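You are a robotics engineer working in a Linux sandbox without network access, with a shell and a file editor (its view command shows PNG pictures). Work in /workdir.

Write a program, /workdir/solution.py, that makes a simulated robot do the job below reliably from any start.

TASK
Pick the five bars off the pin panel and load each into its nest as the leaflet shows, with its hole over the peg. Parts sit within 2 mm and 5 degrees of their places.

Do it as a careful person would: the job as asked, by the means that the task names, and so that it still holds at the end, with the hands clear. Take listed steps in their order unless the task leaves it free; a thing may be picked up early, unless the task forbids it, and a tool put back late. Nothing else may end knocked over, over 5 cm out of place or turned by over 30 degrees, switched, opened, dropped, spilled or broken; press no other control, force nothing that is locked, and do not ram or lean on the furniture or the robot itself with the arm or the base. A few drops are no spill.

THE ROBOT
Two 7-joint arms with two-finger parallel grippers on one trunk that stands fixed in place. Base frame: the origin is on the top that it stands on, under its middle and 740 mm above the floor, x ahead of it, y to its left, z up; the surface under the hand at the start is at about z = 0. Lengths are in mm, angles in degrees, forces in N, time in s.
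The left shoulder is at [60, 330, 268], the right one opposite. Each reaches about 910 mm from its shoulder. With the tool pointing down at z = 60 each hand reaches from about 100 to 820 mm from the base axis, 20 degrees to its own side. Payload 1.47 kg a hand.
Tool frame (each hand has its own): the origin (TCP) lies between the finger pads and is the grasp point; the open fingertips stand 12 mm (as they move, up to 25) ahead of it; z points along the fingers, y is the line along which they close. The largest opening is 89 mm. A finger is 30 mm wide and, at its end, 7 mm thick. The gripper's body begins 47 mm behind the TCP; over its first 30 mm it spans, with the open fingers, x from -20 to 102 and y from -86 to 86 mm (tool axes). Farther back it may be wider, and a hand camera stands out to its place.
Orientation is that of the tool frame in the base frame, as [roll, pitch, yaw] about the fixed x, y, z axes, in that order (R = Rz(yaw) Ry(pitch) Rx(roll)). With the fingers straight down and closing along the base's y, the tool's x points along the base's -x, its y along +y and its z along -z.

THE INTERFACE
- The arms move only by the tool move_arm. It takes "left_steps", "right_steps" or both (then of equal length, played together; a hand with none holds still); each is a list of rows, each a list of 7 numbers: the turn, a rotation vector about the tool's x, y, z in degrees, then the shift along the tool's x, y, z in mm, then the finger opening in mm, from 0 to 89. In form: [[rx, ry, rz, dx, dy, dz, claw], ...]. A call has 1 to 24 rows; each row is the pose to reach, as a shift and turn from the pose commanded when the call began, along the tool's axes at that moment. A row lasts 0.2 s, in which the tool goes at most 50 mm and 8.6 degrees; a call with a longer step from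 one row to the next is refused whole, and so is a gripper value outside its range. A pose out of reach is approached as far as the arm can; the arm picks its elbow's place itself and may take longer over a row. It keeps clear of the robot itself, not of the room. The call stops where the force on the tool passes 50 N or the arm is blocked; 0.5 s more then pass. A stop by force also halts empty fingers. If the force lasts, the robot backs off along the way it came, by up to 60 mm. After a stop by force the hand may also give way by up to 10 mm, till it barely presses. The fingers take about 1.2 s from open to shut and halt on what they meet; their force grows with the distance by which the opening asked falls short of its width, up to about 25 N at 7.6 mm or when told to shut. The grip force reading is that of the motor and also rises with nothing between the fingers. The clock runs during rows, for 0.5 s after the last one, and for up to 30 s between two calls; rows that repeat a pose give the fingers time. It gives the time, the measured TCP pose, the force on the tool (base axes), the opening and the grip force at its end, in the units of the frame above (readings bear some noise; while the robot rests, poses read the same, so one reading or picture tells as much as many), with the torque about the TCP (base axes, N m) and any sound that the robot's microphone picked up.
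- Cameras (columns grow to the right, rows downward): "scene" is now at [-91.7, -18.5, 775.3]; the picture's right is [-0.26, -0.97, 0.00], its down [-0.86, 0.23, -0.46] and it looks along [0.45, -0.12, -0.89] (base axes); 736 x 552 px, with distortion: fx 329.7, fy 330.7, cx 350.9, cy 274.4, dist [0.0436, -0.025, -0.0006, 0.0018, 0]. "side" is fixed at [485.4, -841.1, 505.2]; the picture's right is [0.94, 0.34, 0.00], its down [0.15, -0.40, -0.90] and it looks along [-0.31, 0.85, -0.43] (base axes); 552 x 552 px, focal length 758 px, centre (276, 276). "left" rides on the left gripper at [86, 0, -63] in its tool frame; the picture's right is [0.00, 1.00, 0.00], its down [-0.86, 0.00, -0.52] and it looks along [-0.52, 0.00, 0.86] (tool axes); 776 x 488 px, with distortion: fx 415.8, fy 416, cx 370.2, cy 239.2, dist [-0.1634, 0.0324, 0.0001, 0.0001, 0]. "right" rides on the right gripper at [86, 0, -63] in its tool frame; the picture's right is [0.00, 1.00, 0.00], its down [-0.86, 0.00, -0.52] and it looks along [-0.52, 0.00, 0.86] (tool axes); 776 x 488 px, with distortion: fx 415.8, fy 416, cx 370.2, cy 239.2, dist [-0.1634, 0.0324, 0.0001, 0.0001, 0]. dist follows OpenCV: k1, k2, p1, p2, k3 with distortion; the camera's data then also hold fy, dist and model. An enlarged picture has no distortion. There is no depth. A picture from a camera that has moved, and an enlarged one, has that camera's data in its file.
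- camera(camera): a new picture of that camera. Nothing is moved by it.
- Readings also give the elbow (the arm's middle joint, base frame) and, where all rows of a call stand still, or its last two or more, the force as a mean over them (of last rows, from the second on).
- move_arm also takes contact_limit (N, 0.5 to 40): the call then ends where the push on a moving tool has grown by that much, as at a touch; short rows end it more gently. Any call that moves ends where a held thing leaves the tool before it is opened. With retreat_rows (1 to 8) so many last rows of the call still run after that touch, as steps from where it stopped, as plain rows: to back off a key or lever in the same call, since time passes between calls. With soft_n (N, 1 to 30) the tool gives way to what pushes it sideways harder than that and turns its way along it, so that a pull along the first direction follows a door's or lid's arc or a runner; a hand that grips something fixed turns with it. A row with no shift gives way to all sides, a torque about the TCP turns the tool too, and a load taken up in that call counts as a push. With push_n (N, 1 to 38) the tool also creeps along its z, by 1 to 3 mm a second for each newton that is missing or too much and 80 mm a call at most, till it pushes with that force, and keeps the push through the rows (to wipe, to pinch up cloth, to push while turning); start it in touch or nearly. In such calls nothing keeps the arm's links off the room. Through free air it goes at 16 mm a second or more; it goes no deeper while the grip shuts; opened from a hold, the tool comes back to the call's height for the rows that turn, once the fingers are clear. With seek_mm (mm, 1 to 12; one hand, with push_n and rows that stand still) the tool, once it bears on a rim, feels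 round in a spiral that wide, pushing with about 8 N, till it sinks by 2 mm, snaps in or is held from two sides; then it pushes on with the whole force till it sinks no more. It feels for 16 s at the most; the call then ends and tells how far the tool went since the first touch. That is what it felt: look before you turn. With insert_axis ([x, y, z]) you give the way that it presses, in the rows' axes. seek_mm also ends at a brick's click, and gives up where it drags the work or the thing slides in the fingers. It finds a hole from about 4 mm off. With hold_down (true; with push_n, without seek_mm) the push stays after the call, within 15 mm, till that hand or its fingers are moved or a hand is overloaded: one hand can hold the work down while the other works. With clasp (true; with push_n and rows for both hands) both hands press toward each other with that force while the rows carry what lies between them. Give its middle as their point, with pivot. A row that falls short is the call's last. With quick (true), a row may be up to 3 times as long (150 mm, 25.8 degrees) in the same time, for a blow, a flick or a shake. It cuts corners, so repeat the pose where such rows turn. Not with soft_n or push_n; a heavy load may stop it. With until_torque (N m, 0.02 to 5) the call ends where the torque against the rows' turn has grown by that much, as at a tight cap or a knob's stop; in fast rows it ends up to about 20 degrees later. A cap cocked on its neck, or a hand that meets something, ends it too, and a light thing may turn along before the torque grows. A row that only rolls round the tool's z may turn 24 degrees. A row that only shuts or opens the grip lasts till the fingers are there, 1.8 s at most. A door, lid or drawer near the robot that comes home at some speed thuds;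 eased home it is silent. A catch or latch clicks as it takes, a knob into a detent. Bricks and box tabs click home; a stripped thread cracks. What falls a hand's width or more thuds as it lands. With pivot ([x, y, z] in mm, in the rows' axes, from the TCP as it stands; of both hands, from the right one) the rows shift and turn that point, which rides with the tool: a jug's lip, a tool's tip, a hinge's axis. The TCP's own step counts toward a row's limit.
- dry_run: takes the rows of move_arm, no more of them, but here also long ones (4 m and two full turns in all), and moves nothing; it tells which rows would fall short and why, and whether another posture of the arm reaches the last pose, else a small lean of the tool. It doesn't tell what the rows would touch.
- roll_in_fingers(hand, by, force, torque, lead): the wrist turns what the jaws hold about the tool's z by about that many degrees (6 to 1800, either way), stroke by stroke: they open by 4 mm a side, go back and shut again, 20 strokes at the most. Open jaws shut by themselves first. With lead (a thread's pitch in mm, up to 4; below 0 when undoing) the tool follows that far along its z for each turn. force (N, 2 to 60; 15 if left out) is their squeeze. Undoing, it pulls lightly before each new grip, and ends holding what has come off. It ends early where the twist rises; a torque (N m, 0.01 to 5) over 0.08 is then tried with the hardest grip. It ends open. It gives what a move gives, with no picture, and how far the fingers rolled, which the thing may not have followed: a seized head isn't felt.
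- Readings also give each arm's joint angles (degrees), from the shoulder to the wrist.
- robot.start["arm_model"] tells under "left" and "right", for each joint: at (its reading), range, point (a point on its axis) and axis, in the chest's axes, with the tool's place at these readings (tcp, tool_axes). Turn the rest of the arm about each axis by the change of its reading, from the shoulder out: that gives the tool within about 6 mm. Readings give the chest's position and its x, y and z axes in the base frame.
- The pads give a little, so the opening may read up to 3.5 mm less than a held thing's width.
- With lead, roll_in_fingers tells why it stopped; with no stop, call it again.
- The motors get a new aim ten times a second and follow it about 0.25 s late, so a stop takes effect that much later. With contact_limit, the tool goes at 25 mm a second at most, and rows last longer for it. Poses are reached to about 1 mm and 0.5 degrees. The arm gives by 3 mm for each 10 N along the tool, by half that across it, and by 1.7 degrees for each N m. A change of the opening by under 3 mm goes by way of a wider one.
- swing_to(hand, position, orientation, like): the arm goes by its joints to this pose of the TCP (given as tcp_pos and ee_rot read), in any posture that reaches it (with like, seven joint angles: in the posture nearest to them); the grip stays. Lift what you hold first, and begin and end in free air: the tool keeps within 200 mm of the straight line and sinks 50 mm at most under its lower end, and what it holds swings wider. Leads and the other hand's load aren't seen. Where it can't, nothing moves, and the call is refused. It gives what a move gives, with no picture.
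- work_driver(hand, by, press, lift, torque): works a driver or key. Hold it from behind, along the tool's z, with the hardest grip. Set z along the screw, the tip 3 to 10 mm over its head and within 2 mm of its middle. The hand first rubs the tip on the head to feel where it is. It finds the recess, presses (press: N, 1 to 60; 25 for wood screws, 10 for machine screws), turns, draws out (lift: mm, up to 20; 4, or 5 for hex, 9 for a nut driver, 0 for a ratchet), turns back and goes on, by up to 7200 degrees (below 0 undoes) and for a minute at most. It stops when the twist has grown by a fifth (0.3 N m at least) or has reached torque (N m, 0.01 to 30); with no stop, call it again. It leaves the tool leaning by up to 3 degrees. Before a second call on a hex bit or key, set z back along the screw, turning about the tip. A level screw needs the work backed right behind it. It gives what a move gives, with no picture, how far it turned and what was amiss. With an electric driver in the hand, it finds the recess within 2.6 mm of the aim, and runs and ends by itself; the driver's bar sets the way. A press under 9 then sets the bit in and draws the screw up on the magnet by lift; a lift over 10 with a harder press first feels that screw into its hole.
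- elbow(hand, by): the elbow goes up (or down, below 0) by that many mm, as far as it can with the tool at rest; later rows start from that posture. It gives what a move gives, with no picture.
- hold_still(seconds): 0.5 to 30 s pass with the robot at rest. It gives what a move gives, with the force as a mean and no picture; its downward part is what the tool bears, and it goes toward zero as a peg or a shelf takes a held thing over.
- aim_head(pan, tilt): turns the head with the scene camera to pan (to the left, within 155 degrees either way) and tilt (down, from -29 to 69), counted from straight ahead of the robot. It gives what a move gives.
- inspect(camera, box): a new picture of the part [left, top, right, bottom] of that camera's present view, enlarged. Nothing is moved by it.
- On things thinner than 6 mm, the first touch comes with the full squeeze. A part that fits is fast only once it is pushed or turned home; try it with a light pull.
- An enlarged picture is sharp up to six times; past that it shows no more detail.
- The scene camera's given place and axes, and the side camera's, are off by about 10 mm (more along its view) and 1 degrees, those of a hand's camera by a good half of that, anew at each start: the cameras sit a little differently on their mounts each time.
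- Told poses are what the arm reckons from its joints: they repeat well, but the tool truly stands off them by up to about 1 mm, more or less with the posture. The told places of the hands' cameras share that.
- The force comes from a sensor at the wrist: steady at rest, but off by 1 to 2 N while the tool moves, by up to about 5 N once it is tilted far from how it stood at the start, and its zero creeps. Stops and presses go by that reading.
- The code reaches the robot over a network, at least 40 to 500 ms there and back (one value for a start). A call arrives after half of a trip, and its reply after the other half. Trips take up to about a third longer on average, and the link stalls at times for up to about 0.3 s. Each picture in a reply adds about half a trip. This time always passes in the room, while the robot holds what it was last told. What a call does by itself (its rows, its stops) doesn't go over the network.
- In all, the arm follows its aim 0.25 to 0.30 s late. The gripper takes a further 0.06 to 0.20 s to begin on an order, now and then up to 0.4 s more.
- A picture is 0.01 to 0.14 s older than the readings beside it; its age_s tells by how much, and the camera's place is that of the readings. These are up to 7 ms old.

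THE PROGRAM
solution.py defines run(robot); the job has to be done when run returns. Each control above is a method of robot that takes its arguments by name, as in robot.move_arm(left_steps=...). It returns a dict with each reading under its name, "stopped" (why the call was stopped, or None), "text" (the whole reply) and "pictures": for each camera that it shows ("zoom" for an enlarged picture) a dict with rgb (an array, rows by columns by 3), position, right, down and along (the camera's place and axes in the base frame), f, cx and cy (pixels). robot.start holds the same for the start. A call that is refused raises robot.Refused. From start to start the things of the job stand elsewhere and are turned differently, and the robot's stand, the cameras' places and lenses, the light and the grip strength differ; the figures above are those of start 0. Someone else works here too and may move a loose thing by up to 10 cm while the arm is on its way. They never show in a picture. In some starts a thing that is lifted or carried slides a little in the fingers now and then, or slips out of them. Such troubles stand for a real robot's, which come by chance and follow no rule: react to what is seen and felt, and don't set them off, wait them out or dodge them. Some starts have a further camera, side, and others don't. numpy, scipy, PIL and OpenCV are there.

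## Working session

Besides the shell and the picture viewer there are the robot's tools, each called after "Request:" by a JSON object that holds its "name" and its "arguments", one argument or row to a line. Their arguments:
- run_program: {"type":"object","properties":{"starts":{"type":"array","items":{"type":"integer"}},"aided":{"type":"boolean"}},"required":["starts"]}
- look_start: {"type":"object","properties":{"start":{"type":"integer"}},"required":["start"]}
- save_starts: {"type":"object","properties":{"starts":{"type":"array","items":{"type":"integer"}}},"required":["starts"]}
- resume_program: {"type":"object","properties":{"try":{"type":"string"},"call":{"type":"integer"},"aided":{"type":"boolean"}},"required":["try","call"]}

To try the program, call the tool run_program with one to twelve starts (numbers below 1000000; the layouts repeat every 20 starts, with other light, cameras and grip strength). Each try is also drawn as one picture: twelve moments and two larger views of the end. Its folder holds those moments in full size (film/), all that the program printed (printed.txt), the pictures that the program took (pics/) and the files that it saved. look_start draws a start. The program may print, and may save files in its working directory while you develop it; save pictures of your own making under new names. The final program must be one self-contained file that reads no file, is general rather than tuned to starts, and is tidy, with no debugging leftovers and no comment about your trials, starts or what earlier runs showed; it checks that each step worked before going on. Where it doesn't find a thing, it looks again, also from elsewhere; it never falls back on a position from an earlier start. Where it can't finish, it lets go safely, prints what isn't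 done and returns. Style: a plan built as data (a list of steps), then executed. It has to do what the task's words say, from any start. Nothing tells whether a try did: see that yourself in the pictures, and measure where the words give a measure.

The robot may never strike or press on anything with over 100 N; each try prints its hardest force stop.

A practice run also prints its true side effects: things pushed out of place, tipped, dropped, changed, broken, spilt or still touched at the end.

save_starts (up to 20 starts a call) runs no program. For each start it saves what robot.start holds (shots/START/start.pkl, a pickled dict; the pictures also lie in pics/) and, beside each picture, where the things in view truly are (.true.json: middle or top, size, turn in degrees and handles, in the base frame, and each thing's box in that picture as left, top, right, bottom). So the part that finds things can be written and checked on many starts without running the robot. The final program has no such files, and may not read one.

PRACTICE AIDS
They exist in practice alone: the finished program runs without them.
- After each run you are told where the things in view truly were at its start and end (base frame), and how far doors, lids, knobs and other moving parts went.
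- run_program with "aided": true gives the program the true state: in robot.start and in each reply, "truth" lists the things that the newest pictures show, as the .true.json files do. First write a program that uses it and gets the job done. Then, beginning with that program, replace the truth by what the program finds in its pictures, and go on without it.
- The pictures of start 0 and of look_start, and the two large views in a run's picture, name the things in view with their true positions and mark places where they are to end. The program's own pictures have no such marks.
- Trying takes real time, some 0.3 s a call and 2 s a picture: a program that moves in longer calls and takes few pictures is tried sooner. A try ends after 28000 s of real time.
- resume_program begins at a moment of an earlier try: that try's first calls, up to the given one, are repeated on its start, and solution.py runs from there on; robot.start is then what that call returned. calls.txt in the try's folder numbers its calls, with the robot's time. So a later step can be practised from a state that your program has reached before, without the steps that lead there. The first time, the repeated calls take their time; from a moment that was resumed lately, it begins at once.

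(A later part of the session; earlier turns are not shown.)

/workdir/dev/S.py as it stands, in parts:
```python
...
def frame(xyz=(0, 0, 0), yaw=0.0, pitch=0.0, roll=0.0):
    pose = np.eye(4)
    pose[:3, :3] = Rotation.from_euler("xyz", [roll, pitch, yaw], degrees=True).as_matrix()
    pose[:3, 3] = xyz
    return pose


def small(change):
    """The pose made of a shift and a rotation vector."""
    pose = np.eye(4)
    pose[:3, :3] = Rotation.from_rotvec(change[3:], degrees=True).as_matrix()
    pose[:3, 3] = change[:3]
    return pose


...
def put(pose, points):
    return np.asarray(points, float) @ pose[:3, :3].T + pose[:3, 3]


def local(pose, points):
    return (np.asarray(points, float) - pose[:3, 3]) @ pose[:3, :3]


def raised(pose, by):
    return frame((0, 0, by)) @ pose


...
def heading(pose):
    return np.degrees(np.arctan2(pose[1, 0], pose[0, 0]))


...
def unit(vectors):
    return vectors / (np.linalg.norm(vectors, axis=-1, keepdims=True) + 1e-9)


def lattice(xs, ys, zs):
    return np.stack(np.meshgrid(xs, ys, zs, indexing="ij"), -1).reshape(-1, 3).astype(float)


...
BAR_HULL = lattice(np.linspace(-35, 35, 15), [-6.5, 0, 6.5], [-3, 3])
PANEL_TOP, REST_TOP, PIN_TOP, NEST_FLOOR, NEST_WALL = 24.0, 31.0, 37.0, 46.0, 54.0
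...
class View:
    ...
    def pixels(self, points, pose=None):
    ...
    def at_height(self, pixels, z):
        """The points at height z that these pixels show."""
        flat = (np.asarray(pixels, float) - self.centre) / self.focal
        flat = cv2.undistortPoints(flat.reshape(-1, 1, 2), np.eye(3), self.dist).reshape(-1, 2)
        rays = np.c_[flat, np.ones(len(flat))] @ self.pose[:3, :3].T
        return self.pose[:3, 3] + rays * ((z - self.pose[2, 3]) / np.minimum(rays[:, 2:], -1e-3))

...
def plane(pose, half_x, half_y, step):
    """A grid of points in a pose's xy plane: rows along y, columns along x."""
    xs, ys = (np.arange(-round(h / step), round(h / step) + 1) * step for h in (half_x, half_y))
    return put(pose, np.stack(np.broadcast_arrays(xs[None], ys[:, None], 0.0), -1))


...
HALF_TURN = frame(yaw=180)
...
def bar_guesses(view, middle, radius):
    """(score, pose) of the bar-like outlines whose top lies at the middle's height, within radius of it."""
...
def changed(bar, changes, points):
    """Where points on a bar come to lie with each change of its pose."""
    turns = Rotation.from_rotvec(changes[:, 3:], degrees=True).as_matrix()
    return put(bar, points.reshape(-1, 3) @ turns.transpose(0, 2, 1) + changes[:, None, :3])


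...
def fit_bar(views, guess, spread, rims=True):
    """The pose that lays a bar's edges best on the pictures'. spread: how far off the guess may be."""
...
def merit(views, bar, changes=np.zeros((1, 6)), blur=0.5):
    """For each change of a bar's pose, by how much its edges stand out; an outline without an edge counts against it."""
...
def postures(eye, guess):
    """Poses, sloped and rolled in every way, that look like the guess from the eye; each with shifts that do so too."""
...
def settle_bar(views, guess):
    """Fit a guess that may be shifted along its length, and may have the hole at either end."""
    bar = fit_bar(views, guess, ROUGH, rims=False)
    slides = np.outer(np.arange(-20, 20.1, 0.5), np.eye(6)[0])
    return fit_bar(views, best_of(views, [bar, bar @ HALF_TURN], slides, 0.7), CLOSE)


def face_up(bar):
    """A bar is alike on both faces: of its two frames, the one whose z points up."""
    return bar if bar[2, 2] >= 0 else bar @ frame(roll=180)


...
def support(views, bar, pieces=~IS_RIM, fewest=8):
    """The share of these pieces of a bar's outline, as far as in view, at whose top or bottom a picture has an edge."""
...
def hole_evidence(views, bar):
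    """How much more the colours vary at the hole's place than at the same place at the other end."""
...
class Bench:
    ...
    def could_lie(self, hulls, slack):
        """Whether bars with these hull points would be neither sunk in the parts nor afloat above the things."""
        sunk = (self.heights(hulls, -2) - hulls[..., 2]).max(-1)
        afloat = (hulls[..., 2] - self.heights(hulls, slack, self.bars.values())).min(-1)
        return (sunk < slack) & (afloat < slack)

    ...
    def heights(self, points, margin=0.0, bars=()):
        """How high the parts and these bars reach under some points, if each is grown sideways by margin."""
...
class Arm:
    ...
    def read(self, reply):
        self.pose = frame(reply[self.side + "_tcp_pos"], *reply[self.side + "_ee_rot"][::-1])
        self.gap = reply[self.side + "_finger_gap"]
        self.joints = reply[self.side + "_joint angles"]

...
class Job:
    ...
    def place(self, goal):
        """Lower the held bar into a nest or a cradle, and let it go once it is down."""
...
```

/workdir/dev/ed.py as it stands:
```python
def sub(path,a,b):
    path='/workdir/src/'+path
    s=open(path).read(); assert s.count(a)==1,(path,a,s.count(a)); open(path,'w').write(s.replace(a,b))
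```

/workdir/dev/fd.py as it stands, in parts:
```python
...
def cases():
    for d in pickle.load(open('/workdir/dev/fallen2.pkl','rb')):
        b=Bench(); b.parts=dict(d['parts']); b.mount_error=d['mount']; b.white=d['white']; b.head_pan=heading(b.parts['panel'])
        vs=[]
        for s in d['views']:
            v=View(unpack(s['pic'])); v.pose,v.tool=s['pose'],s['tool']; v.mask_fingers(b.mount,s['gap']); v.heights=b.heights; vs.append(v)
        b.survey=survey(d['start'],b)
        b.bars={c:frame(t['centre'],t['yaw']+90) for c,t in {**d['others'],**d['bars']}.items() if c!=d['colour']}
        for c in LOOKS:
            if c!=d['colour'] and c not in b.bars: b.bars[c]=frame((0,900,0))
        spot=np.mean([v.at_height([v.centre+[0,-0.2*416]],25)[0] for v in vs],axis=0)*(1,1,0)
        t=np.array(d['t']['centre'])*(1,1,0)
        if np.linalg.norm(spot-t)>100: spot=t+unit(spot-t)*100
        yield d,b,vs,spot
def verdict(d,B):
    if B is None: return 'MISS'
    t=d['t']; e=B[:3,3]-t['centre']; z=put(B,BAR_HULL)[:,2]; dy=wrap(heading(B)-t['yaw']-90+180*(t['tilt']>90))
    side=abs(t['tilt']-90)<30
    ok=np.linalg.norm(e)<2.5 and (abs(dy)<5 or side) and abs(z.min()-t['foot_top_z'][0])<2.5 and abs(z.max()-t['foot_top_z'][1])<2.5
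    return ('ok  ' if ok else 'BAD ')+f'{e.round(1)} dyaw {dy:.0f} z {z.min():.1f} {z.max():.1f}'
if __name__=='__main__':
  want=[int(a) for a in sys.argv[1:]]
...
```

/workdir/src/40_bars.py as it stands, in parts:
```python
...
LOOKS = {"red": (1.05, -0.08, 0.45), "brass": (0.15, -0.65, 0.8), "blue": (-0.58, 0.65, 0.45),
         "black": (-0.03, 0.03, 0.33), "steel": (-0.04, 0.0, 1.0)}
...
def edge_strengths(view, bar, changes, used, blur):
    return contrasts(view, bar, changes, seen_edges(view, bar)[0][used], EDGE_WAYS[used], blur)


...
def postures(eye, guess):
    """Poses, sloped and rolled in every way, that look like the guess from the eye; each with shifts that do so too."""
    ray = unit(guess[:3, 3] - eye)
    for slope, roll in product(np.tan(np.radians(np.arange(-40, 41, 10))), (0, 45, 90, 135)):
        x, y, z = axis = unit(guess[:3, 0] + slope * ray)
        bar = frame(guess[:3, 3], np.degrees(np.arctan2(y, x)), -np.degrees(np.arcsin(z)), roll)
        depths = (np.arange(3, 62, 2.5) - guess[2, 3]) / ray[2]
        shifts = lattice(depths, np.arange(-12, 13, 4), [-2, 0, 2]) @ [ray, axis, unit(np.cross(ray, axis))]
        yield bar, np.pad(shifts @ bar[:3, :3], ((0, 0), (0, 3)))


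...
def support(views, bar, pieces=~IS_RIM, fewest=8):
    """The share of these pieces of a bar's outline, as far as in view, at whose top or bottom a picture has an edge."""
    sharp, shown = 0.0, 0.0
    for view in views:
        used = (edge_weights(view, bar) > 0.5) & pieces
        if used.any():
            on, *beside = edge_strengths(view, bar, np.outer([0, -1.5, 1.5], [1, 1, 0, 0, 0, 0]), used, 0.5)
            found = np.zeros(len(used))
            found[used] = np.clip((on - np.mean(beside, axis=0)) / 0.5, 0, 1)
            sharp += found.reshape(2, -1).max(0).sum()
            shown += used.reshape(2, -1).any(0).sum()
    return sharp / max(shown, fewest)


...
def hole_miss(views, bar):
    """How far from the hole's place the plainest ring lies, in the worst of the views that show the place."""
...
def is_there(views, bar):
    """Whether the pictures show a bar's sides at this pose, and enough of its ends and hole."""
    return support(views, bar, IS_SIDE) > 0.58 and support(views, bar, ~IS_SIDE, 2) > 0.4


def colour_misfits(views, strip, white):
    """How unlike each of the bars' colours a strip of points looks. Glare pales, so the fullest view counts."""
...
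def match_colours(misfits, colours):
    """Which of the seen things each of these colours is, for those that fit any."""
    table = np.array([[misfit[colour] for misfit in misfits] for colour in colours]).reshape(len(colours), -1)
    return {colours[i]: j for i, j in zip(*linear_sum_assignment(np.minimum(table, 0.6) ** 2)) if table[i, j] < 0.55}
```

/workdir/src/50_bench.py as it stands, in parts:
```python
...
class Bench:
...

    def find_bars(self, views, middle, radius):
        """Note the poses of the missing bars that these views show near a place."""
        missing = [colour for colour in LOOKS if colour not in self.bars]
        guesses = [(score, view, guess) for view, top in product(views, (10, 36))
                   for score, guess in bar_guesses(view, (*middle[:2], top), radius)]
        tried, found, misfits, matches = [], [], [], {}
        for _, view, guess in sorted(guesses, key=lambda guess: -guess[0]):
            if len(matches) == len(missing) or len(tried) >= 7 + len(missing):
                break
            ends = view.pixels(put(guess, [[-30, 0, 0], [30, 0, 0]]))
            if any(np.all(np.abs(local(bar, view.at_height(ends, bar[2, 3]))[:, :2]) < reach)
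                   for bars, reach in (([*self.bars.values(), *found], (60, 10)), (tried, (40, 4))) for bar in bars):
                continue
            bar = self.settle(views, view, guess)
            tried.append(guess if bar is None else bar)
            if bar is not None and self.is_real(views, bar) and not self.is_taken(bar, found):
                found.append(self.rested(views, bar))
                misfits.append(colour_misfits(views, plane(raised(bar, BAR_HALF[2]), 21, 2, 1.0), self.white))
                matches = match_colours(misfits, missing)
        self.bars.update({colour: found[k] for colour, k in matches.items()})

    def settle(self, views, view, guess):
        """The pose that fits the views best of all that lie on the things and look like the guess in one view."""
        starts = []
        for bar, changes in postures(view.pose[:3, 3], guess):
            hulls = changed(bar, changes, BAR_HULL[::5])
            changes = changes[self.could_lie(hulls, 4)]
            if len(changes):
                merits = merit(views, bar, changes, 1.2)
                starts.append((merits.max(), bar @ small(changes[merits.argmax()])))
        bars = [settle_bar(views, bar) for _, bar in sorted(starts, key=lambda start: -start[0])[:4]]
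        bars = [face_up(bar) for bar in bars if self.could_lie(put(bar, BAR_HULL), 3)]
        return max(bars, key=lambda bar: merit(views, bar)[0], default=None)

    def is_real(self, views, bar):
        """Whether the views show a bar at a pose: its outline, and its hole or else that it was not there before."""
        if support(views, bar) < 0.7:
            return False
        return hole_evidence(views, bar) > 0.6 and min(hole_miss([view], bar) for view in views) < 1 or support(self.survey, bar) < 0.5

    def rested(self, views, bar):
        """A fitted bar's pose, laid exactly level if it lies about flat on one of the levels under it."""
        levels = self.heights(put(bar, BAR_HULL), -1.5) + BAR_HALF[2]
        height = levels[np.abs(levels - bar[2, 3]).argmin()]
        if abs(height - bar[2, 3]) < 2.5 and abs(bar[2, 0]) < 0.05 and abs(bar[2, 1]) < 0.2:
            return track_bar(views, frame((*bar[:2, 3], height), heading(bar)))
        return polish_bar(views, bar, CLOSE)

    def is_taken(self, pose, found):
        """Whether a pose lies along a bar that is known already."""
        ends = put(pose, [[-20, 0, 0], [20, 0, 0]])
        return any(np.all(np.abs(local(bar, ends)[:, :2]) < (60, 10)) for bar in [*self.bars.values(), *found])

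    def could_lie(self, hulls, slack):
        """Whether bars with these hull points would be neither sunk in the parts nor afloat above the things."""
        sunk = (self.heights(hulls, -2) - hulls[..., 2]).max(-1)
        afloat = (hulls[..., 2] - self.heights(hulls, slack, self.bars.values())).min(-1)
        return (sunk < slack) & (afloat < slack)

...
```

View /workdir/dev/a.png

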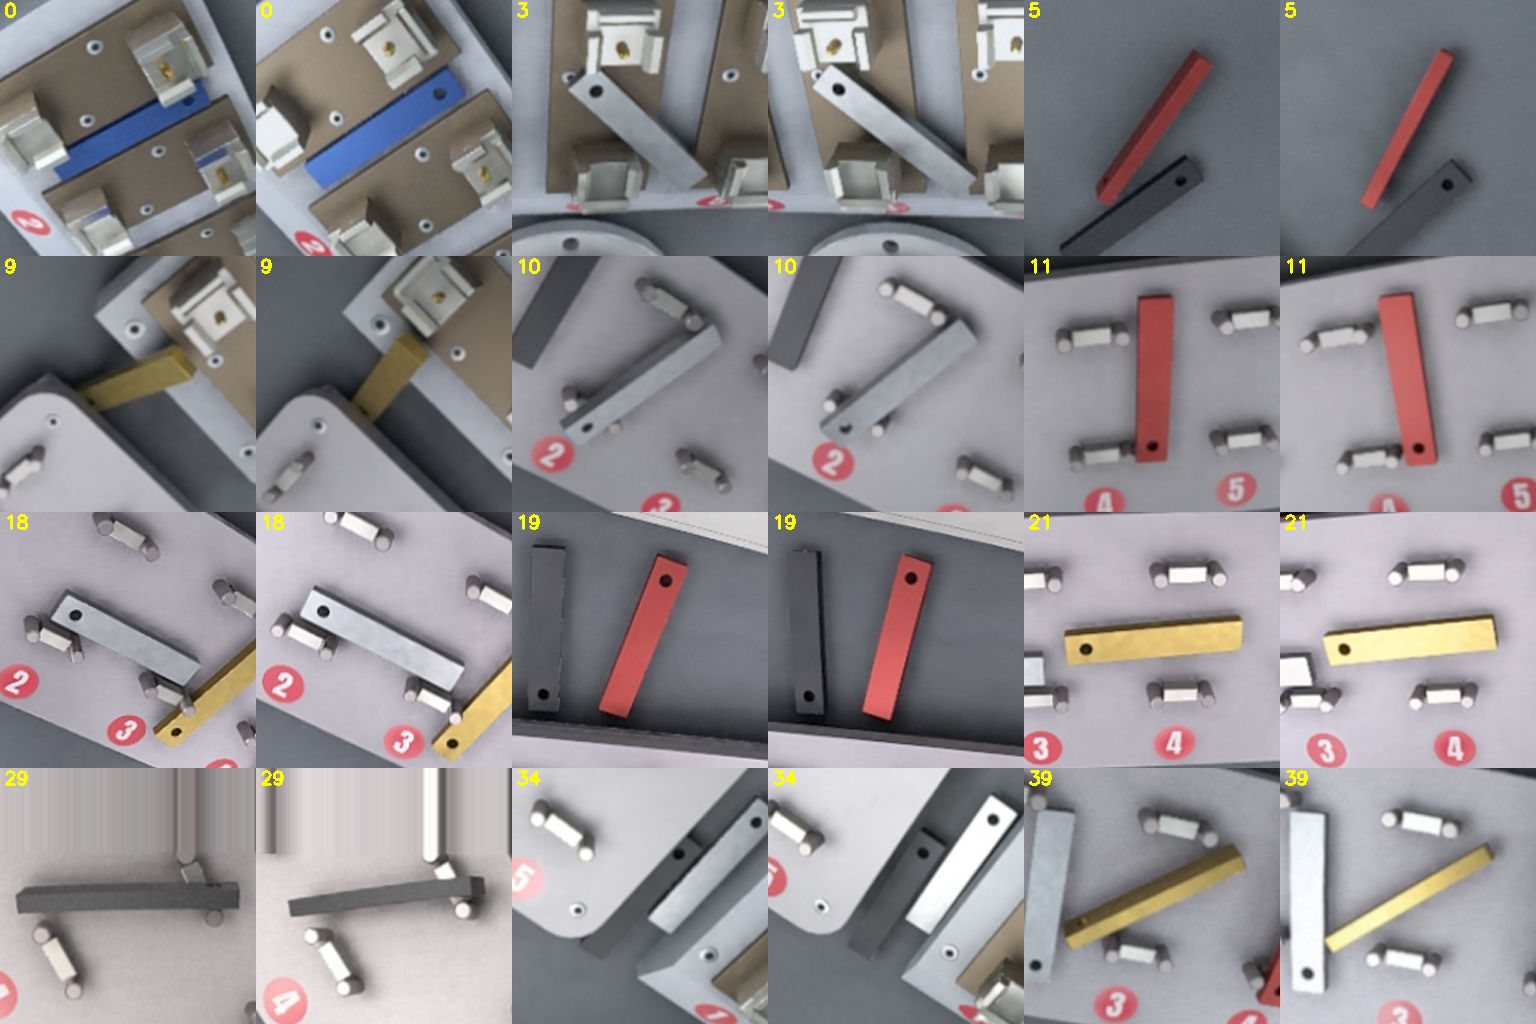

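```bash
cd /workdir/dev; cat > fdbg.py <<'EOF'
from fd import *
def true_pose(d,vs):
    t=d['t']; lo,hi=t['foot_top_z']; best=[]
    for roll in range(0,180,15):
        for pitch in range(-45,46,3):
            B=frame(t['centre'],t['yaw']+90,pitch,roll)
            z=put(B,BAR_HULL)[:,2]; tilt=np.degrees(np.arccos(B[2,2]))
            e=abs(z.min()-lo)+abs(z.max()-hi)+0.2*min(abs(tilt-t['tilt']),abs(180-tilt-t['tilt']))
            best.append((e,B))
    best.sort(key=lambda x:x[0])
    c=[fit_bar(vs,B@H,(1,1,1,6,2,3)) for e,B in best[:5] for H in (np.eye(4),HALF_TURN)]
    return face_up(max(c,key=lambda B:merit(vs,B)[0]))
def desc(B):
    e=Rotation.from_matrix(B[:3,:3]).as_euler('xyz',degrees=True); return f'{B[:3,3].round(1)} r{e[0]:.0f} p{e[1]:.0f} y{e[2]:.0f}'
if __name__=='__main__':
  want=[int(a) for a in sys.argv[1:]]
  for i,(d,b,vs,spot) in enumerate(cases()):
    if i not in want: continue
    T=true_pose(d,vs); print(i,'true',desc(T),'merit %.1f sup %.2f hole %.2f'%(merit(vs,T)[0],support(vs,T),hole_evidence(vs,T)),b.could_lie(put(T,BAR_HULL),3), 'coarse %.1f'%merit(vs,T,blur=1.2)[0])
    gs=sorted([(s,k,g) for k,top in product((0,1),(10,36)) for s,g in bar_guesses(vs[k],(*spot[:2],top),125)],key=lambda g:-g[0]); n=0
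    for r,(s,k,g) in enumerate(gs[:30]):
        v=vs[k]; off=local(T,v.at_height(v.pixels(put(g,[[-30,0,3],[30,0,3]])),T[2,3]+3))
        if np.all(np.abs(off[:,1])<8) and np.all(np.abs(off[:,0])<55) and n<2:
            n+=1; print('   guess',r,'%.2f'%s,k,desc(g),off[:,:2].ravel().round(1))
            starts=[]
            for bar, changes in postures(v.pose[:3, 3], g):
                changes = changes[b.could_lie(changed(bar, changes, BAR_HULL[::5]), 4)]
                if len(changes):
                    m = merit(vs, bar, changes, 1.2); starts.append((m.max(), bar @ small(changes[m.argmax()])))
            for m,B in sorted(starts,key=lambda s:-s[0])[:4]:
                F=settle_bar(vs,B); print('      %.1f'%m,desc(B),'->',desc(F),'%.1f'%merit(vs,F)[0],b.could_lie(put(F,BAR_HULL),3))
EOF
(timeout 550 python fdbg.py 5 39 9 19 21 10 > o1.txt & timeout 550 python fdbg.py 11 18 29 0 3 34 > o2.txt; wait); cat o1.txt o2.txt
```

```text
5 true [340.  -18.    6.6] r89 p0 y-162 merit 53.8 sup 0.46 hole 0.52 True coarse 56.2
   guess 5 4.20 0 [339.  -19.5   7. ] r0 p0 y16 [ 31.5   3.3 -28.5   2.8]
      54.7 [338.8 -20.1   5.5] r135 p0 y16 -> [339.9 -18.2   6.4] r-90 p-0 y-162 54.6 True
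      53.4 [338.8 -20.1   5.5] r135 p-9 y19 -> [339.7 -20.2   6.8] r-123 p0 y-162 50.9 True
      50.5 [338.8 -20.1   5.5] r45 p9 y12 -> [340.  -18.2   6.2] r-90 p-3 y-163 53.4 True
      50.4 [338.5 -21.2   3. ] r45 p0 y16 -> [340.1 -18.1   6.4] r-89 p-0 y-162 58.0 True
   guess 7 3.87 1 [342.9 -16.9   7. ] r0 p0 y16 [ 27.    3.2 -33.    2.7]
      55.3 [339.2 -19.9   5.4] r135 p0 y16 -> [339.9 -18.2   6.4] r-90 p0 y-162 54.8 True
      54.1 [338.6 -19.9   2.9] r45 p0 y16 -> [340.1 -18.1   6.4] r-89 p-0 y-162 57.6 True
      53.5 [339.9 -19.8   7.2] r135 p-9 y15 -> [339.7 -18.3   6.4] r-90 p2 y-162 55.1 True
      52.5 [339.4 -16.   11.3] r45 p10 y17 -> [340.  -18.1   6.5] r-90 p-3 y-163 53.5 True
9 true [ 311.2 -270.3   26. ] r2 p-36 y-45 merit 47.5 sup 0.95 hole -0.15 False coarse 53.5
   guess 22 3.91 1 [ 309.4 -265.7    7. ] r0 p0 y144 [ 26.9   4.2 -17.8  -3. ]
      16.3 [ 323.6 -281.3   39.1] r0 p31 y139 -> [ 311.6 -270.6   26.6] r1 p36 y136 52.4 True
      13.1 [ 326.6 -284.3   43.9] r45 p16 y142 -> [ 318.8 -277.1   36.5] r-4 p-14 y-38 31.2 False
      13.1 [ 309.3 -268.4   23.9] r135 p31 y139 -> [ 311.8 -270.8   27.1] r179 p36 y135 55.3 True
      12.8 [ 332.4 -287.6   53.9] r135 p-21 y147 -> [ 327.6 -284.3   50.5] r140 p-20 y144 19.2 False
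10 true [ 123.  -122.7   34. ] r-19 p-4 y-158 merit 78.1 sup 0.99 hole 2.72 True coarse 65.8
   guess 4 4.92 0 [ 124.2 -123.3   33. ] r0 p0 y24 [ 29.    1.  -30.5  -2. ]
      59.6 [ 124.4 -122.3   38.9] r45 p9 y19 -> [ 123.4 -123.6   36.4] r-49 p-9 y-159 69.9 True
      57.3 [ 124.6 -123.6   36.4] r45 p0 y24 -> [ 123.6 -123.7   35.5] r-50 p-7 y-159 69.4 True
      53.5 [ 124.4 -122.3   38.9] r45 p18 y14 -> [ 123.5 -123.6   36.3] r-49 p-11 y-160 69.6 True
      51.6 [ 120.6 -122.9   40.8] r45 p-9 y29 -> [ 122.3 -122.2   39.4] r-49 p6 y-152 56.5 True
   guess 5 4.69 0 [ 129.4 -136.3    7. ] r0 p0 y24 [ 23.7   1.  -29.5  -1.7]
      15.2 [ 127.1 -115.    41.8] r0 p-33 y44 -> [ 127.3 -116.4   39. ] r-11 p-31 y44 33.1 False
      13.0 [ 128.3 -117.    46.1] r90 p-33 y44 -> [ 126.5 -117.2   44.3] r-66 p30 y-136 37.8 False
      12.8 [ 128.8 -117.9   44. ] r45 p37 y1 -> [ 128.3 -117.    44. ] r-45 p-31 y-173 52.0 False
      10.3 [ 129.  -110.1   48.9] r135 p-33 y44 -> [ 115.8 -113.3   38.2] r-142 p24 y-143 34.7 False
19 true [214.2 -83.6   3.3] r7 p-1 y32 merit 81.7 sup 1.00 hole 2.24 False coarse 69.7
   guess 2 6.95 1 [214.5 -84.9   7. ] r0 p0 y32 [-31.8  -0.2  29.1  -0.1]
      81.4 [214.  -84.9   5.5] r135 p-9 y30 -> [214.4 -83.9   3.3] r179 p-0 y32 80.1 False
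      80.7 [214.6 -83.5  10.9] r45 p-9 y30 -> [214.3 -83.8   3.2] r4 p-0 y32 79.8 False
      80.3 [213.2 -84.7   3. ] r45 p0 y32 -> [214.3 -83.8   3.1] r4 p-0 y32 79.7 False
      72.2 [214.  -84.9   5.5] r-0 p-9 y30 -> [214.3 -83.7   3.4] r3 p-0 y32 79.7 False
   guess 3 6.78 0 [213.2 -83.6   7. ] r0 p0 y32 [-32.5   0.1  28.4   0.3]
      79.6 [213.  -84.1   5.5] r45 p0 y32 -> [214.3 -83.8   3.2] r4 p-0 y32 79.8 False
      76.7 [214.9 -84.2  10.8] r45 p-9 y34 -> [214.3 -83.8   3.2] r5 p-0 y32 80.0 False
      75.8 [213.  -84.1   5.5] r135 p-9 y34 -> [214.4 -83.9   3.3] r179 p-0 y32 80.0 False
      71.5 [214.9 -84.2  10.8] r135 p0 y32 -> [214.4 -83.9   3.4] r179 p-0 y32 80.0 False
21 true [ 195.4 -191.4   26.7] r-0 p0 y138 merit 125.7 sup 1.00 hole 2.71 True coarse 100.0
   guess 4 7.37 1 [ 185.7 -192.8    7. ] r0 p0 y140 [-27.5  -0.6  27.7   1. ]
      16.0 [ 201.2 -184.    47.8] r135 p-43 y120 -> [ 199.7 -177.5   45.3] r109 p-47 y128 54.5 False
      15.5 [ 215.6 -196.9   52.3] r90 p-43 y120 -> [ 211.9 -196.5   46.5] r-79 p47 y-70 62.2 False
      12.4 [ 216.9 -195.4   51.6] r0 p-43 y120 -> [ 210.7 -191.4   52.8] r31 p-48 y112 60.5 True
      11.5 [ 202.  -186.3   44.4] r0 p-31 y127 -> [ 200.6 -191.5   35.7] r1 p-25 y129 90.2 False
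   guess 5 6.94 1 [ 198.7 -191.5   33. ] r0 p0 y140 [-31.3  -0.7  30.4   1.1]
      97.2 [ 195.1 -192.    25.5] r0 p0 y140 -> [ 195.4 -191.4   26.5] r-1 p-0 y138 125.6 True
      93.4 [ 199.5 -194.2   28.6] r0 p9 y143 -> [ 195.5 -191.4   26.7] r-0 p0 y138 125.7 True
      89.2 [ 197.5 -191.6   30.5] r0 p-9 y137 -> [ 195.4 -191.4   26.6] r-1 p-1 y138 125.6 True
      86.5 [ 195.1 -193.3   28.7] r45 p0 y140 -> [ 195.4 -191.5   26.5] r-0 p-0 y138 125.5 True
39 true [ 195.5 -120.3   30.6] r89 p-0 y175 merit 75.6 sup 0.64 hole 0.95 True coarse 79.4
   guess 0 8.43 1 [ 152.  -100.8    7. ] r0 p0 y48 [50.4  3.  17.7  2.5]
      14.7 [180.  -94.   52.4] r135 p43 y67 -> [176.2 -99.4  58.1] r-147 p-48 y-106 62.8 True
      13.8 [ 178.  -100.6   54.6] r90 p43 y67 -> [174.2 -98.2  51.2] r-88 p-42 y-112 58.2 True
      12.0 [176.6 -93.8  44.9] r0 p43 y67 -> [176.2 -96.1  48.2] r-1 p46 y73 60.0 False
      11.6 [ 168.5 -109.3   51.1] r-0 p-31 y35 -> [ 158.8 -111.4   41.7] r-27 p46 y-155 58.3 False
   guess 1 7.96 1 [165.  -99.5  33. ] r0 p0 y48 [51.6  3.  15.1  2.5]
      82.4 [ 160.  -102.3   28. ] r135 p0 y48 -> [ 161.  -101.1   26.5] r-179 p-0 y-131 98.5 True
      80.9 [ 160.  -102.3   28. ] r45 p0 y48 -> [ 160.9 -101.1   26.3] r-0 p-0 y-131 98.3 True
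      77.1 [163.8 -99.5  30.5] r135 p-9 y45 -> [ 161.  -101.1   26.6] r-179 p0 y-131 98.6 True
      76.1 [ 160.  -102.3   28. ] r0 p0 y48 -> [ 160.9 -101.1   26.4] r1 p-0 y-131 98.5 True
0 true [ 209.4 -183.7   31.4] r1 p-0 y-0 merit 70.2 sup 0.99 hole 0.88 True coarse 63.3
   guess 0 6.03 0 [ 200.1 -203.6    7. ] r0 p0 y0 [-33.2  -0.5  20.5  -0.4]
      5.6 [ 203.7 -161.4   63.9] r90 p32 y-29 -> [ 203.5 -159.5   62.7] r-69 p-29 y153 46.8 True
      4.1 [ 204.8 -174.9   46.7] r45 p32 y-29 -> [ 207.4 -174.2   48.8] r-44 p-29 y153 46.3 True
      3.8 [ 209.3 -165.2   55.9] r-0 p32 y-29 -> [ 207.7 -163.7   57.5] r-15 p-27 y153 51.9 True
      3.7 [ 205.7 -165.8   51.8] r-0 p-29 y26 -> [ 205.7 -166.4   52.6] r-1 p25 y-159 43.4 True
   guess 1 5.95 0 [ 207.9 -182.8   33. ] r0 p0 y0 [-32.   -0.4  28.5  -0.3]
      63.8 [ 211.8 -183.2   32.4] r0 p8 y-6 -> [ 209.5 -183.7   31.4] r-1 p0 y-0 68.4 True
      56.6 [ 207.9 -182.8   33. ] r0 p-8 y6 -> [ 209.4 -183.7   31.5] r-1 p-1 y0 68.6 True
      56.2 [ 211.9 -184.3   34.2] r135 p0 y0 -> [ 209.5 -184.9   32.1] r162 p-1 y1 68.6 True
      53.3 [ 214.6 -162.4   62.3] r45 p-8 y6 -> [ 211.6 -162.2   61.2] r-62 p8 y-174 66.8 False
3 true [ 193.6 -349.5   34.3] r2 p1 y46 merit 90.3 sup 0.95 hole 2.58 True coarse 72.9
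   guess 0 5.58 0 [ 193.  -350.5   33. ] r0 p0 y48 [-30.1  -1.5  29.5   0.5]
      72.1 [ 195.1 -351.1   40.5] r135 p0 y48 -> [ 193.9 -349.4   37.2] r149 p2 y46 93.5 True
      71.8 [ 192.3 -353.8   39.5] r135 p-7 y46 -> [ 193.7 -350.    38.2] r147 p-1 y46 88.1 True
      67.3 [ 193.1 -348.4   36. ] r45 p0 y48 -> [ 193.5 -349.5   34.2] r4 p1 y46 88.9 True
      66.5 [ 192.3 -353.8   39.5] r0 p-7 y46 -> [ 193.5 -349.5   34.2] r3 p1 y46 89.2 True
   guess 1 5.21 1 [ 194.3 -349.2   33. ] r0 p0 y48 [-28.8  -2.   30.7  -0. ]
      75.9 [ 188.7 -354.1   35.4] r135 p-8 y43 -> [ 193.9 -349.3   37.3] r148 p-6 y44 86.0 True
      73.8 [ 191.8 -351.7   36.6] r135 p0 y48 -> [ 193.9 -349.5   37.4] r150 p4 y47 93.2 True
      68.4 [ 194.5 -348.7   36.6] r45 p-8 y43 -> [ 193.5 -349.5   34.2] r3 p1 y46 89.1 True
      68.0 [ 194.5 -348.7   36.6] r45 p0 y48 -> [ 193.5 -349.5   34.2] r3 p1 y46 89.1 True
11 true [ 223.7 -212.4   26.8] r6 p0 y-138 merit 81.8 sup 0.99 hole 2.81 True coarse 73.0
   guess 2 6.49 1 [ 215.1 -213.8    7. ] r0 p0 y40 [ 28.5  -0.4 -26.8   1. ]
      13.8 [ 237.  -206.9   46.8] r0 p-32 y32 -> [ 232.  -210.3   44.7] r10 p-28 y32 32.2 True
      12.2 [ 235.4 -205.9   47.7] r45 p46 y53 -> [ 235.  -203.9   38.4] r22 p49 y55 24.3 False
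      12.0 [ 237.9 -209.3   57.6] r135 p46 y53 -> [ 237.2 -209.5   54.3] r-172 p-49 y-121 43.7 True
      11.7 [ 233.  -209.8   45.1] r0 p46 y53 -> [ 235.2 -204.7   36.4] r10 p43 y55 21.7 False
   guess 3 6.43 0 [ 219.  -221.6    7. ] r0 p0 y40 [ 28.   -0.4 -27.1   1.1]
      16.9 [ 236.  -198.    52.5] r135 p48 y27 -> [ 234.6 -197.6   49. ] r156 p41 y30 45.0 True
      16.9 [ 234.2 -197.7   49.6] r45 p48 y27 -> [ 232.9 -198.3   46.3] r10 p49 y26 42.0 False
      16.2 [ 234.2 -197.7   49.6] r-0 p48 y27 -> [ 232.3 -199.9   44.3] r-10 p46 y27 41.0 False
      13.0 [ 230.6 -197.4   52.1] r90 p48 y27 -> [ 231.6 -199.5   49.3] r-112 p-52 y-154 36.4 False
18 true [ 132.  -142.5   26.8] r-2 p1 y135 merit 127.3 sup 1.00 hole 2.93 True coarse 89.7
   guess 0 6.97 1 [ 126.9 -150.1    7. ] r0 p0 y136 [-27.6  -0.6  27.7   0.4]
      18.3 [ 138.2 -138.3   43.2] r135 p-34 y118 -> [ 139.4 -140.7   41.7] r-180 p-27 y121 80.3 True
      16.8 [ 131.6 -132.4   42.5] r0 p-34 y118 -> [ 132.  -137.7   34.5] r-1 p-24 y124 85.5 False
      15.1 [ 131.  -126.8   50.7] r135 p37 y156 -> [ 132.3 -131.6   47.6] r151 p38 y155 83.2 True
      14.0 [ 132.1 -130.9   45.6] r0 p37 y156 -> [ 134.3 -134.3   43.6] r-1 p32 y151 98.1 True
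   guess 1 6.91 1 [ 134.7 -141.    33. ] r0 p0 y136 [-32.3  -0.8  29.3   0.4]
      91.0 [ 132.8 -143.9   25.5] r0 p0 y136 -> [ 132.  -142.6   26.7] r-0 p1 y135 126.7 True
      90.4 [ 134.  -141.4   36.3] r135 p-9 y132 -> [ 131.9 -142.    30.7] r146 p-4 y133 105.8 True
      89.8 [ 132.2 -144.3   28.8] r45 p0 y136 -> [ 132.  -142.6   26.7] r-0 p1 y135 126.5 True
      89.6 [ 132.7 -137.1   36.1] r0 p-9 y132 -> [ 132.7 -141.7   29.4] r-1 p-4 y133 116.4 True
29 true [208.7  23.   34.8] r84 p-4 y-86 merit 0.1 sup 0.41 hole 0.00 True coarse 6.1
   guess 2 6.31 1 [206.8  23.8  33. ] r0 p0 y156 [ 13.7   4.5 -14.    1.3]
      71.6 [207.5  20.7  37.8] r45 p9 y155 -> [208.1  21.   35.2] r55 p3 y154 69.1 True
      69.1 [207.6  23.1  35.5] r90 p9 y155 -> [208.9  23.   34.9] r-86 p-7 y-26 74.6 True
      69.1 [206.8  21.3  35.3] r45 p0 y156 -> [208.2  21.   35.1] r55 p1 y154 68.9 True
      66.3 [208.4  25.   35.7] r135 p9 y155 -> [209.   23.4  36.6] r-119 p-2 y-29 52.6 True
   guess 4 5.94 1 [199.   30.3   7. ] r0 p0 y156 [ 12.4   4.3 -12.4   1.4]
      15.2 [215.2  15.4  52.3] r45 p-48 y163 -> [217.1  17.7  49.4] r-80 p47 y-18 36.2 False
      14.5 [214.5  16.1  49.8] r135 p-48 y163 -> [215.4  14.6  47. ] r-176 p41 y-20 43.5 True
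      14.1 [219.3  15.8  52.1] r90 p-48 y163 -> [218.4  15.8  53.5] r88 p-46 y160 46.1 True
      13.3 [214.3  18.8  45.8] r90 p-34 y160 -> [213.8  19.4  46.1] r85 p-36 y159 40.3 False
34 true [ 164.8 -195.9    3.7] r-0 p0 y3 merit 56.8 sup 0.73 hole 2.04 True coarse 60.4
   guess 2 6.56 0 [ 165.2 -193.6    7. ] r0 p0 y0 [-31.3   2.5  29.5  -0.4]
      65.4 [ 185.4 -185.8   28. ] r90 p0 y0 -> [ 200.3 -185.5   31. ] r-95 p-1 y179 54.3 True
      53.1 [ 185.3 -187.    30.4] r90 p-8 y3 -> [ 200.6 -185.5   31.1] r-95 p1 y-180 53.8 True
      50.5 [ 175.4 -189.3   24.3] r45 p-8 y3 -> [ 173.2 -188.4   20.2] r11 p-4 y0 39.4 True
      47.7 [ 169.5 -189.5   18. ] r0 p-8 y3 -> [ 172.  -189.4   17.7] r-5 p-4 y-0 43.8 True
   guess 4 5.87 0 [ 178.2 -184.5   33. ] r0 p0 y0 [-32.1   1.7  36.3  -1.5]
      73.5 [ 188.3 -186.4   28. ] r90 p0 y0 -> [ 200.3 -185.5   30.8] r95 p2 y-0 54.4 True
      70.0 [ 187.2 -186.7   27.2] r90 p-8 y3 -> [ 200.4 -185.6   30.9] r-95 p1 y-180 53.6 True
      69.0 [ 173.4 -189.2   20.5] r0 p0 y0 -> [ 172.2 -189.1   18.4] r3 p-4 y0 33.6 True
      66.6 [ 167.7 -194.9    5.5] r-0 p9 y-4 -> [ 167.7 -195.7    3.9] r-8 p9 y-3 42.7 False/workdir/dev/fdbg.py:7: RuntimeWarning: invalid value encountered in arccos
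  z=put(B,BAR_HULL)[:,2]; tilt=np.degrees(np.arccos(B[2,2]))
```

```bash
cd /workdir/dev; cat > t40.py <<'EOF'
from fdbg import *
for i,(d,b,vs,spot) in enumerate(cases()):
    if i in (19,9):
        T=true_pose(d,vs); H=put(T,BAR_HULL)
        s=b.heights(H,-2)-H[:,2]; k=s.argmax(); print(i,s.max(),H[k],{n:local(p,H[k]) for n,p in b.parts.items()})
EOF
python t40.py 2>&1 | grep -v Warn
```

```text
9 16.180170613870526 [ 285.18 -253.88    7.82] {'fixture': array([ 14.04, 194.11,   7.97]), 'leaflet': array([-101.43,  -11.34,    7.82]), 'panel': array([  16.94, -155.89,    7.82])}
19 6.5758177843143155 [240.4  -59.38   1.37] {'leaflet': array([  6.59, 155.17,   1.37]), 'panel': array([123.08,  13.11,   1.39]), 'fixture': array([120.06, 363.17,   1.43])}
```

```bash
cd /workdir/dev; cat > e1.py <<'EOF'
from ed import sub
s=open('/workdir/src/50_bench.py').read()
a=s.index('    def find_bars(self'); b=s.index('    def rested(self')
s=s[:a]+'''    def find_bars(self, views, middle, radius):
        """Note the poses of the missing bars that these views show near a place."""
        missing = [colour for colour in LOOKS if colour not in self.bars]
        guesses = sorted(((score, view, guess) for view, top in product(views, (10, 36))
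                          for score, guess in bar_guesses(view, (*middle[:2], top), radius)), key=lambda guess: -guess[0])
        fresh = ((view, guess) for _, view, guess in guesses if not self.is_taken(guess, [], view))
        leads = [starts for view, guess in islice(fresh, 20 + 6 * len(missing)) if (starts := self.starts(views, view, guess))]
        tried, found, misfits, matches = [], [], [], {}
        for starts in sorted(leads, key=lambda starts: -starts[0][0]):
            first = starts[0][1]
            if len(matches) == len(missing) or len(tried) >= 5 + len(missing):
                break
            if self.is_taken(first, found) or any(np.all(np.abs(local(bar, first[:3, 3])) < (20, 4, 8)) for bar in tried):
                continue
            tried.append(first)
            bars = [face_up(settle_bar(views, bar)) for _, bar in starts]
            bars = [bar for bar in bars if self.is_real(views, bar) and not self.is_taken(bar, found)]
            if bars:
                found.append(self.rested(views, max(bars, key=lambda bar: merit(views, bar)[0] * steadiness(bar))))
                misfits.append(colour_misfits(views, top_strip(found[-1]), self.white))
                matches = match_colours(misfits, missing)
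        self.bars.update({colour: found[k] for colour, k in matches.items()})

    def starts(self, views, view, guess):
        """(merit, pose) for each roll, the best first, of what lies on the things and looks like the guess in a view."""
        best = {}
        for roll, bar, changes in postures(view.pose[:3, 3], guess):
            changes = changes[self.could_lie(changed(bar, changes, BAR_HULL[::5]), 4)]
            if len(changes):
                merits = merit(views, bar, changes, 1.2) * steadiness(bar)
                if merits.max() > best.get(roll, [0])[0]:
                    best[roll] = merits.max(), bar @ small(changes[merits.argmax()])
        return sorted(best.values(), key=lambda start: -start[0])

    def is_real(self, views, bar):
        """Whether the views show a bar at a pose: its outline, and its hole or else that it was not there before."""
        if not self.could_lie(put(bar, BAR_HULL), 3) or support(views, bar) < 0.7:
            return False
        if hole_evidence(views, bar) > 0.6 and min(hole_miss([view], bar) for view in views) < 1:
            return True
        return is_there(views, bar) and support(self.survey, bar) < 0.5

'''+s[b:]
a=s.index('    def is_taken(self'); b=s.index('    def could_lie(self')
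s=s[:a]+'''    def is_taken(self, pose, found, view=None):
        """Whether a pose lies along a bar that is known already, or seems to in a view."""
        for bar in [*self.bars.values(), *found]:
            ends = put(pose, [[-25, 0, 0], [25, 0, 0]])
            if view is not None:
                ends = view.at_height(view.pixels(ends), bar[2, 3])
            if np.all(np.abs(local(frame(bar[:3, 3], heading(bar)), ends)[:, :2]) < (60, 8)):
                return True
        return False

'''+s[b:]
open('/workdir/src/50_bench.py','w').write(s)
sub('40_bars.py','''        depths = (np.arange(3, 62, 2.5) - guess[2, 3]) / ray[2]
        shifts = lattice(depths, np.arange(-12, 13, 4), [-2, 0, 2]) @ [ray, axis, unit(np.cross(ray, axis))]
        yield bar, np.pad(shifts @ bar[:3, :3], ((0, 0), (0, 3)))
''','''        heights = np.arange(3, 24, 2.5) if guess[2, 3] < PANEL_TOP else np.arange(24, 60, 2.5)
        shifts = lattice((heights - guess[2, 3]) / ray[2], np.arange(-12, 13, 4), [-2, 0, 2])
        yield roll, bar, np.pad(shifts @ [ray, axis, unit(np.cross(ray, axis))] @ bar[:3, :3], ((0, 0), (0, 3)))


def steadiness(bar):
    """A factor that favours the poses in which bars mostly come to rest: level, and on a face or a side."""
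    return 1 - 0.12 * min(1, 3 * np.abs(bar[2, 1:3]).min()) - 0.06 * min(1, 8 * abs(bar[2, 0]))


def top_strip(bar):
    """Points along the middle of the face of a bar that is most nearly up."""
    return plane(raised(bar, np.abs(bar[2, 1:3]) @ [5.5, 3]), 20, 0, 1.0)
''')
sub('40_bars.py','''            on, *beside = edge_strengths(view, bar, np.outer([0, -1.5, 1.5], [1, 1, 0, 0, 0, 0]), used, 0.5)
''','''            aside = unit(np.cross([1, 0, 0], local(bar, view.pose[:3, 3]))) + [1, 0, 0]
            on, *beside = edge_strengths(view, bar, np.outer([0, -1.5, 1.5], np.r_[aside, 0, 0, 0]), used, 0.5)
''')
EOF
python e1.py; sed -i "s/^        b.survey=survey(d\['start'\],b)/        b.survey=survey(d['start'],b)\n        if d['start']==43: b.parts['leaflet']=b.parts['leaflet']@frame((25,0,0))/" fd.py
(timeout 570 python fd.py $(seq 0 21) > o1.txt & timeout 570 python fd.py $(seq 22 43) > o2.txt; wait); cat o1.txt o2.txt
```

```text
0 40 125 blue  tilt 180 [28.0, 34.0] 8s ok  [-0.6  0.2  0.2] dyaw -0 z 28.2 34.2
1 40 170 black tilt 0 [0.0, 6.0] 12s MISS
2 40 214 black tilt 180 [0.0, 6.0] 10s BAD [-29.2  84.3  30. ] dyaw -58 z 18.3 47.8
3 40 431 steel tilt 0 [32.0, 38.0] 8s BAD [ 18.6 -70.1   3.2] dyaw 134 z 31.5 45.0
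4 40 467 red   tilt 180 [0.0, 6.0] 8s ok  [-1.  -0.4  0. ] dyaw -0 z -0.0 6.0
5 40 487 red   tilt 90 [0.0, 13.0] 12s ok  [-0.9 -0.2 -0.6] dyaw -6 z -0.2 13.0
6 40 910 brass tilt 0 [24.0, 30.0] 19s MISS
7 41 54 blue  tilt 0 [0.0, 6.0] 10s ok  [ 0.6 -0.6 -0. ] dyaw -0 z -0.0 6.0
8 41 87 blue  tilt 0 [31.0, 37.0] 9s ok  [ 0.6  0.  -0. ] dyaw -0 z 30.9 37.0
9 41 161 brass tilt 38 [0.0, 48.0] 14s BAD [ 60.5 -69.4  15. ] dyaw 88 z 30.0 47.9
10 41 709 steel tilt 23 [24.0, 44.0] 8s BAD [ 1.1 -0.6  1.9] dyaw 2 z 24.4 47.3
11 41 741 red   tilt 0 [24.0, 30.0] 9s ok  [ 0.6 -0.2 -0. ] dyaw -1 z 23.9 30.0
12 41 768 red   tilt 0 [24.0, 30.0] 8s ok  [ 0.2  0.  -0. ] dyaw 0 z 24.0 30.0
13 41 799 black tilt 172 [24.0, 39.0] 9s ok  [ 0.5  0.  -0.6] dyaw -1 z 23.5 39.4
14 41 869 black tilt 41 [31.0, 44.0] 8s ok  [ 0.8  0.1 -0.8] dyaw -0 z 30.5 43.8
15 43 125 blue  tilt 0 [32.0, 38.0] 8s ok  [ 0.  -0.6 -0.1] dyaw -0 z 31.9 37.9
16 43 156 black tilt 15 [24.0, 38.0] 8s ok  [-0.4  0.1 -0.3] dyaw 1 z 23.4 38.0
17 43 185 black tilt 32 [25.0, 43.0] 13s ok  [ 0.3  0.4 -0.3] dyaw 3 z 24.6 42.9
18 43 483 steel tilt 0 [24.0, 30.0] 10s ok  [-0.   0.5 -0. ] dyaw -0 z 23.9 30.0
19 43 555 red   tilt 0 [0.0, 6.0] 8s ok  [0.4 0.1 0. ] dyaw -0 z -0.0 6.0
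20 43 592 red   tilt 0 [0.0, 6.0] 7s ok  [ 0.   0.4 -0. ] dyaw -0 z -0.0 6.0
21 43 618 brass tilt 180 [24.0, 30.0] 8s ok  [ 0.5 -0.3 -0.1] dyaw 0 z 23.9 30.0
22 44 43 brass tilt 0 [37.0, 43.0] 6s ok  [-0.  -0.2 -0.1] dyaw 0 z 36.0 43.8
23 44 100 steel tilt 176 [24.0, 34.0] 7s ok  [-0.1  0.5 -0.4] dyaw -0 z 23.6 33.6
24 44 139 steel tilt 0 [31.0, 37.0] 7s ok  [-0.1  0.3 -0.1] dyaw -0 z 30.9 37.0
25 44 222 red   tilt 0 [0.0, 6.0] 9s ok  [-0.4  0.6 -0. ] dyaw -0 z -0.0 6.0
26 44 247 red   tilt 0 [0.0, 6.0] 9s ok  [-0.   0.4 -0. ] dyaw -0 z -0.0 6.0
27 44 545 blue  tilt 0 [0.0, 6.0] 11s ok  [-0.6  0.2 -0. ] dyaw 0 z -0.0 6.0
28 44 567 blue  tilt 0 [0.0, 6.0] 8s ok  [-0.   0.3 -0. ] dyaw 0 z -0.0 6.0
29 44 825 black tilt 93 [24.0, 46.0] 11s ok  [-0.1  0.  -0.1] dyaw 64 z 24.0 45.7
30 46 155 blue  tilt 0 [24.0, 30.0] 10s ok  [ 0.2  0.6 -0.1] dyaw 0 z 23.9 29.9
31 46 221 blue  tilt 0 [0.0, 6.0] 12s ok  [-0.1 -0.2 -0.1] dyaw 0 z -0.1 5.9
32 46 324 steel tilt 6 [30.0, 44.0] 11s ok  [ 0.4  0.2 -0.2] dyaw -1 z 30.1 43.5
33 46 348 steel tilt 180 [0.0, 6.0] 12s ok  [-0.6 -0.2  0. ] dyaw -0 z -0.0 6.1
34 46 402 black tilt 0 [0.0, 6.0] 12s BAD [ 7.4  5.4 16.6] dyaw -1 z 14.5 24.7
35 46 517 red   tilt 19 [46.0, 61.0] 15s MISS
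36 46 538 red   tilt 0 [32.0, 38.0] 9s ok  [-0.7  0.  -0.1] dyaw 0 z 31.9 37.9
37 46 627 brass tilt 180 [31.0, 37.0] 10s ok  [-0.1  0.1 -0. ] dyaw -1 z 31.0 37.0
38 46 681 brass tilt 0 [24.0, 30.0] 8s ok  [-0.5  0.2 -0. ] dyaw -0 z 24.0 30.0
39 53 39 brass tilt 90 [24.0, 37.0] 14s MISS
40 53 625 black tilt 7 [24.0, 38.0] 7s ok  [-0.1 -0.3  0. ] dyaw 1 z 23.9 38.2
41 53 648 red   tilt 24 [28.0, 39.0] 8s ok  [-0.1  0.3  0.3] dyaw 0 z 27.9 38.7
42 53 686 blue  tilt 0 [0.0, 6.0] 9s ok  [-0.6 -0.6 -0. ] dyaw 0 z -0.0 6.0
43 53 723 blue  tilt 180 [0.0, 6.0] 9s ok  [-0.7  0.1  0. ] dyaw -0 z -0.0 6.1
```

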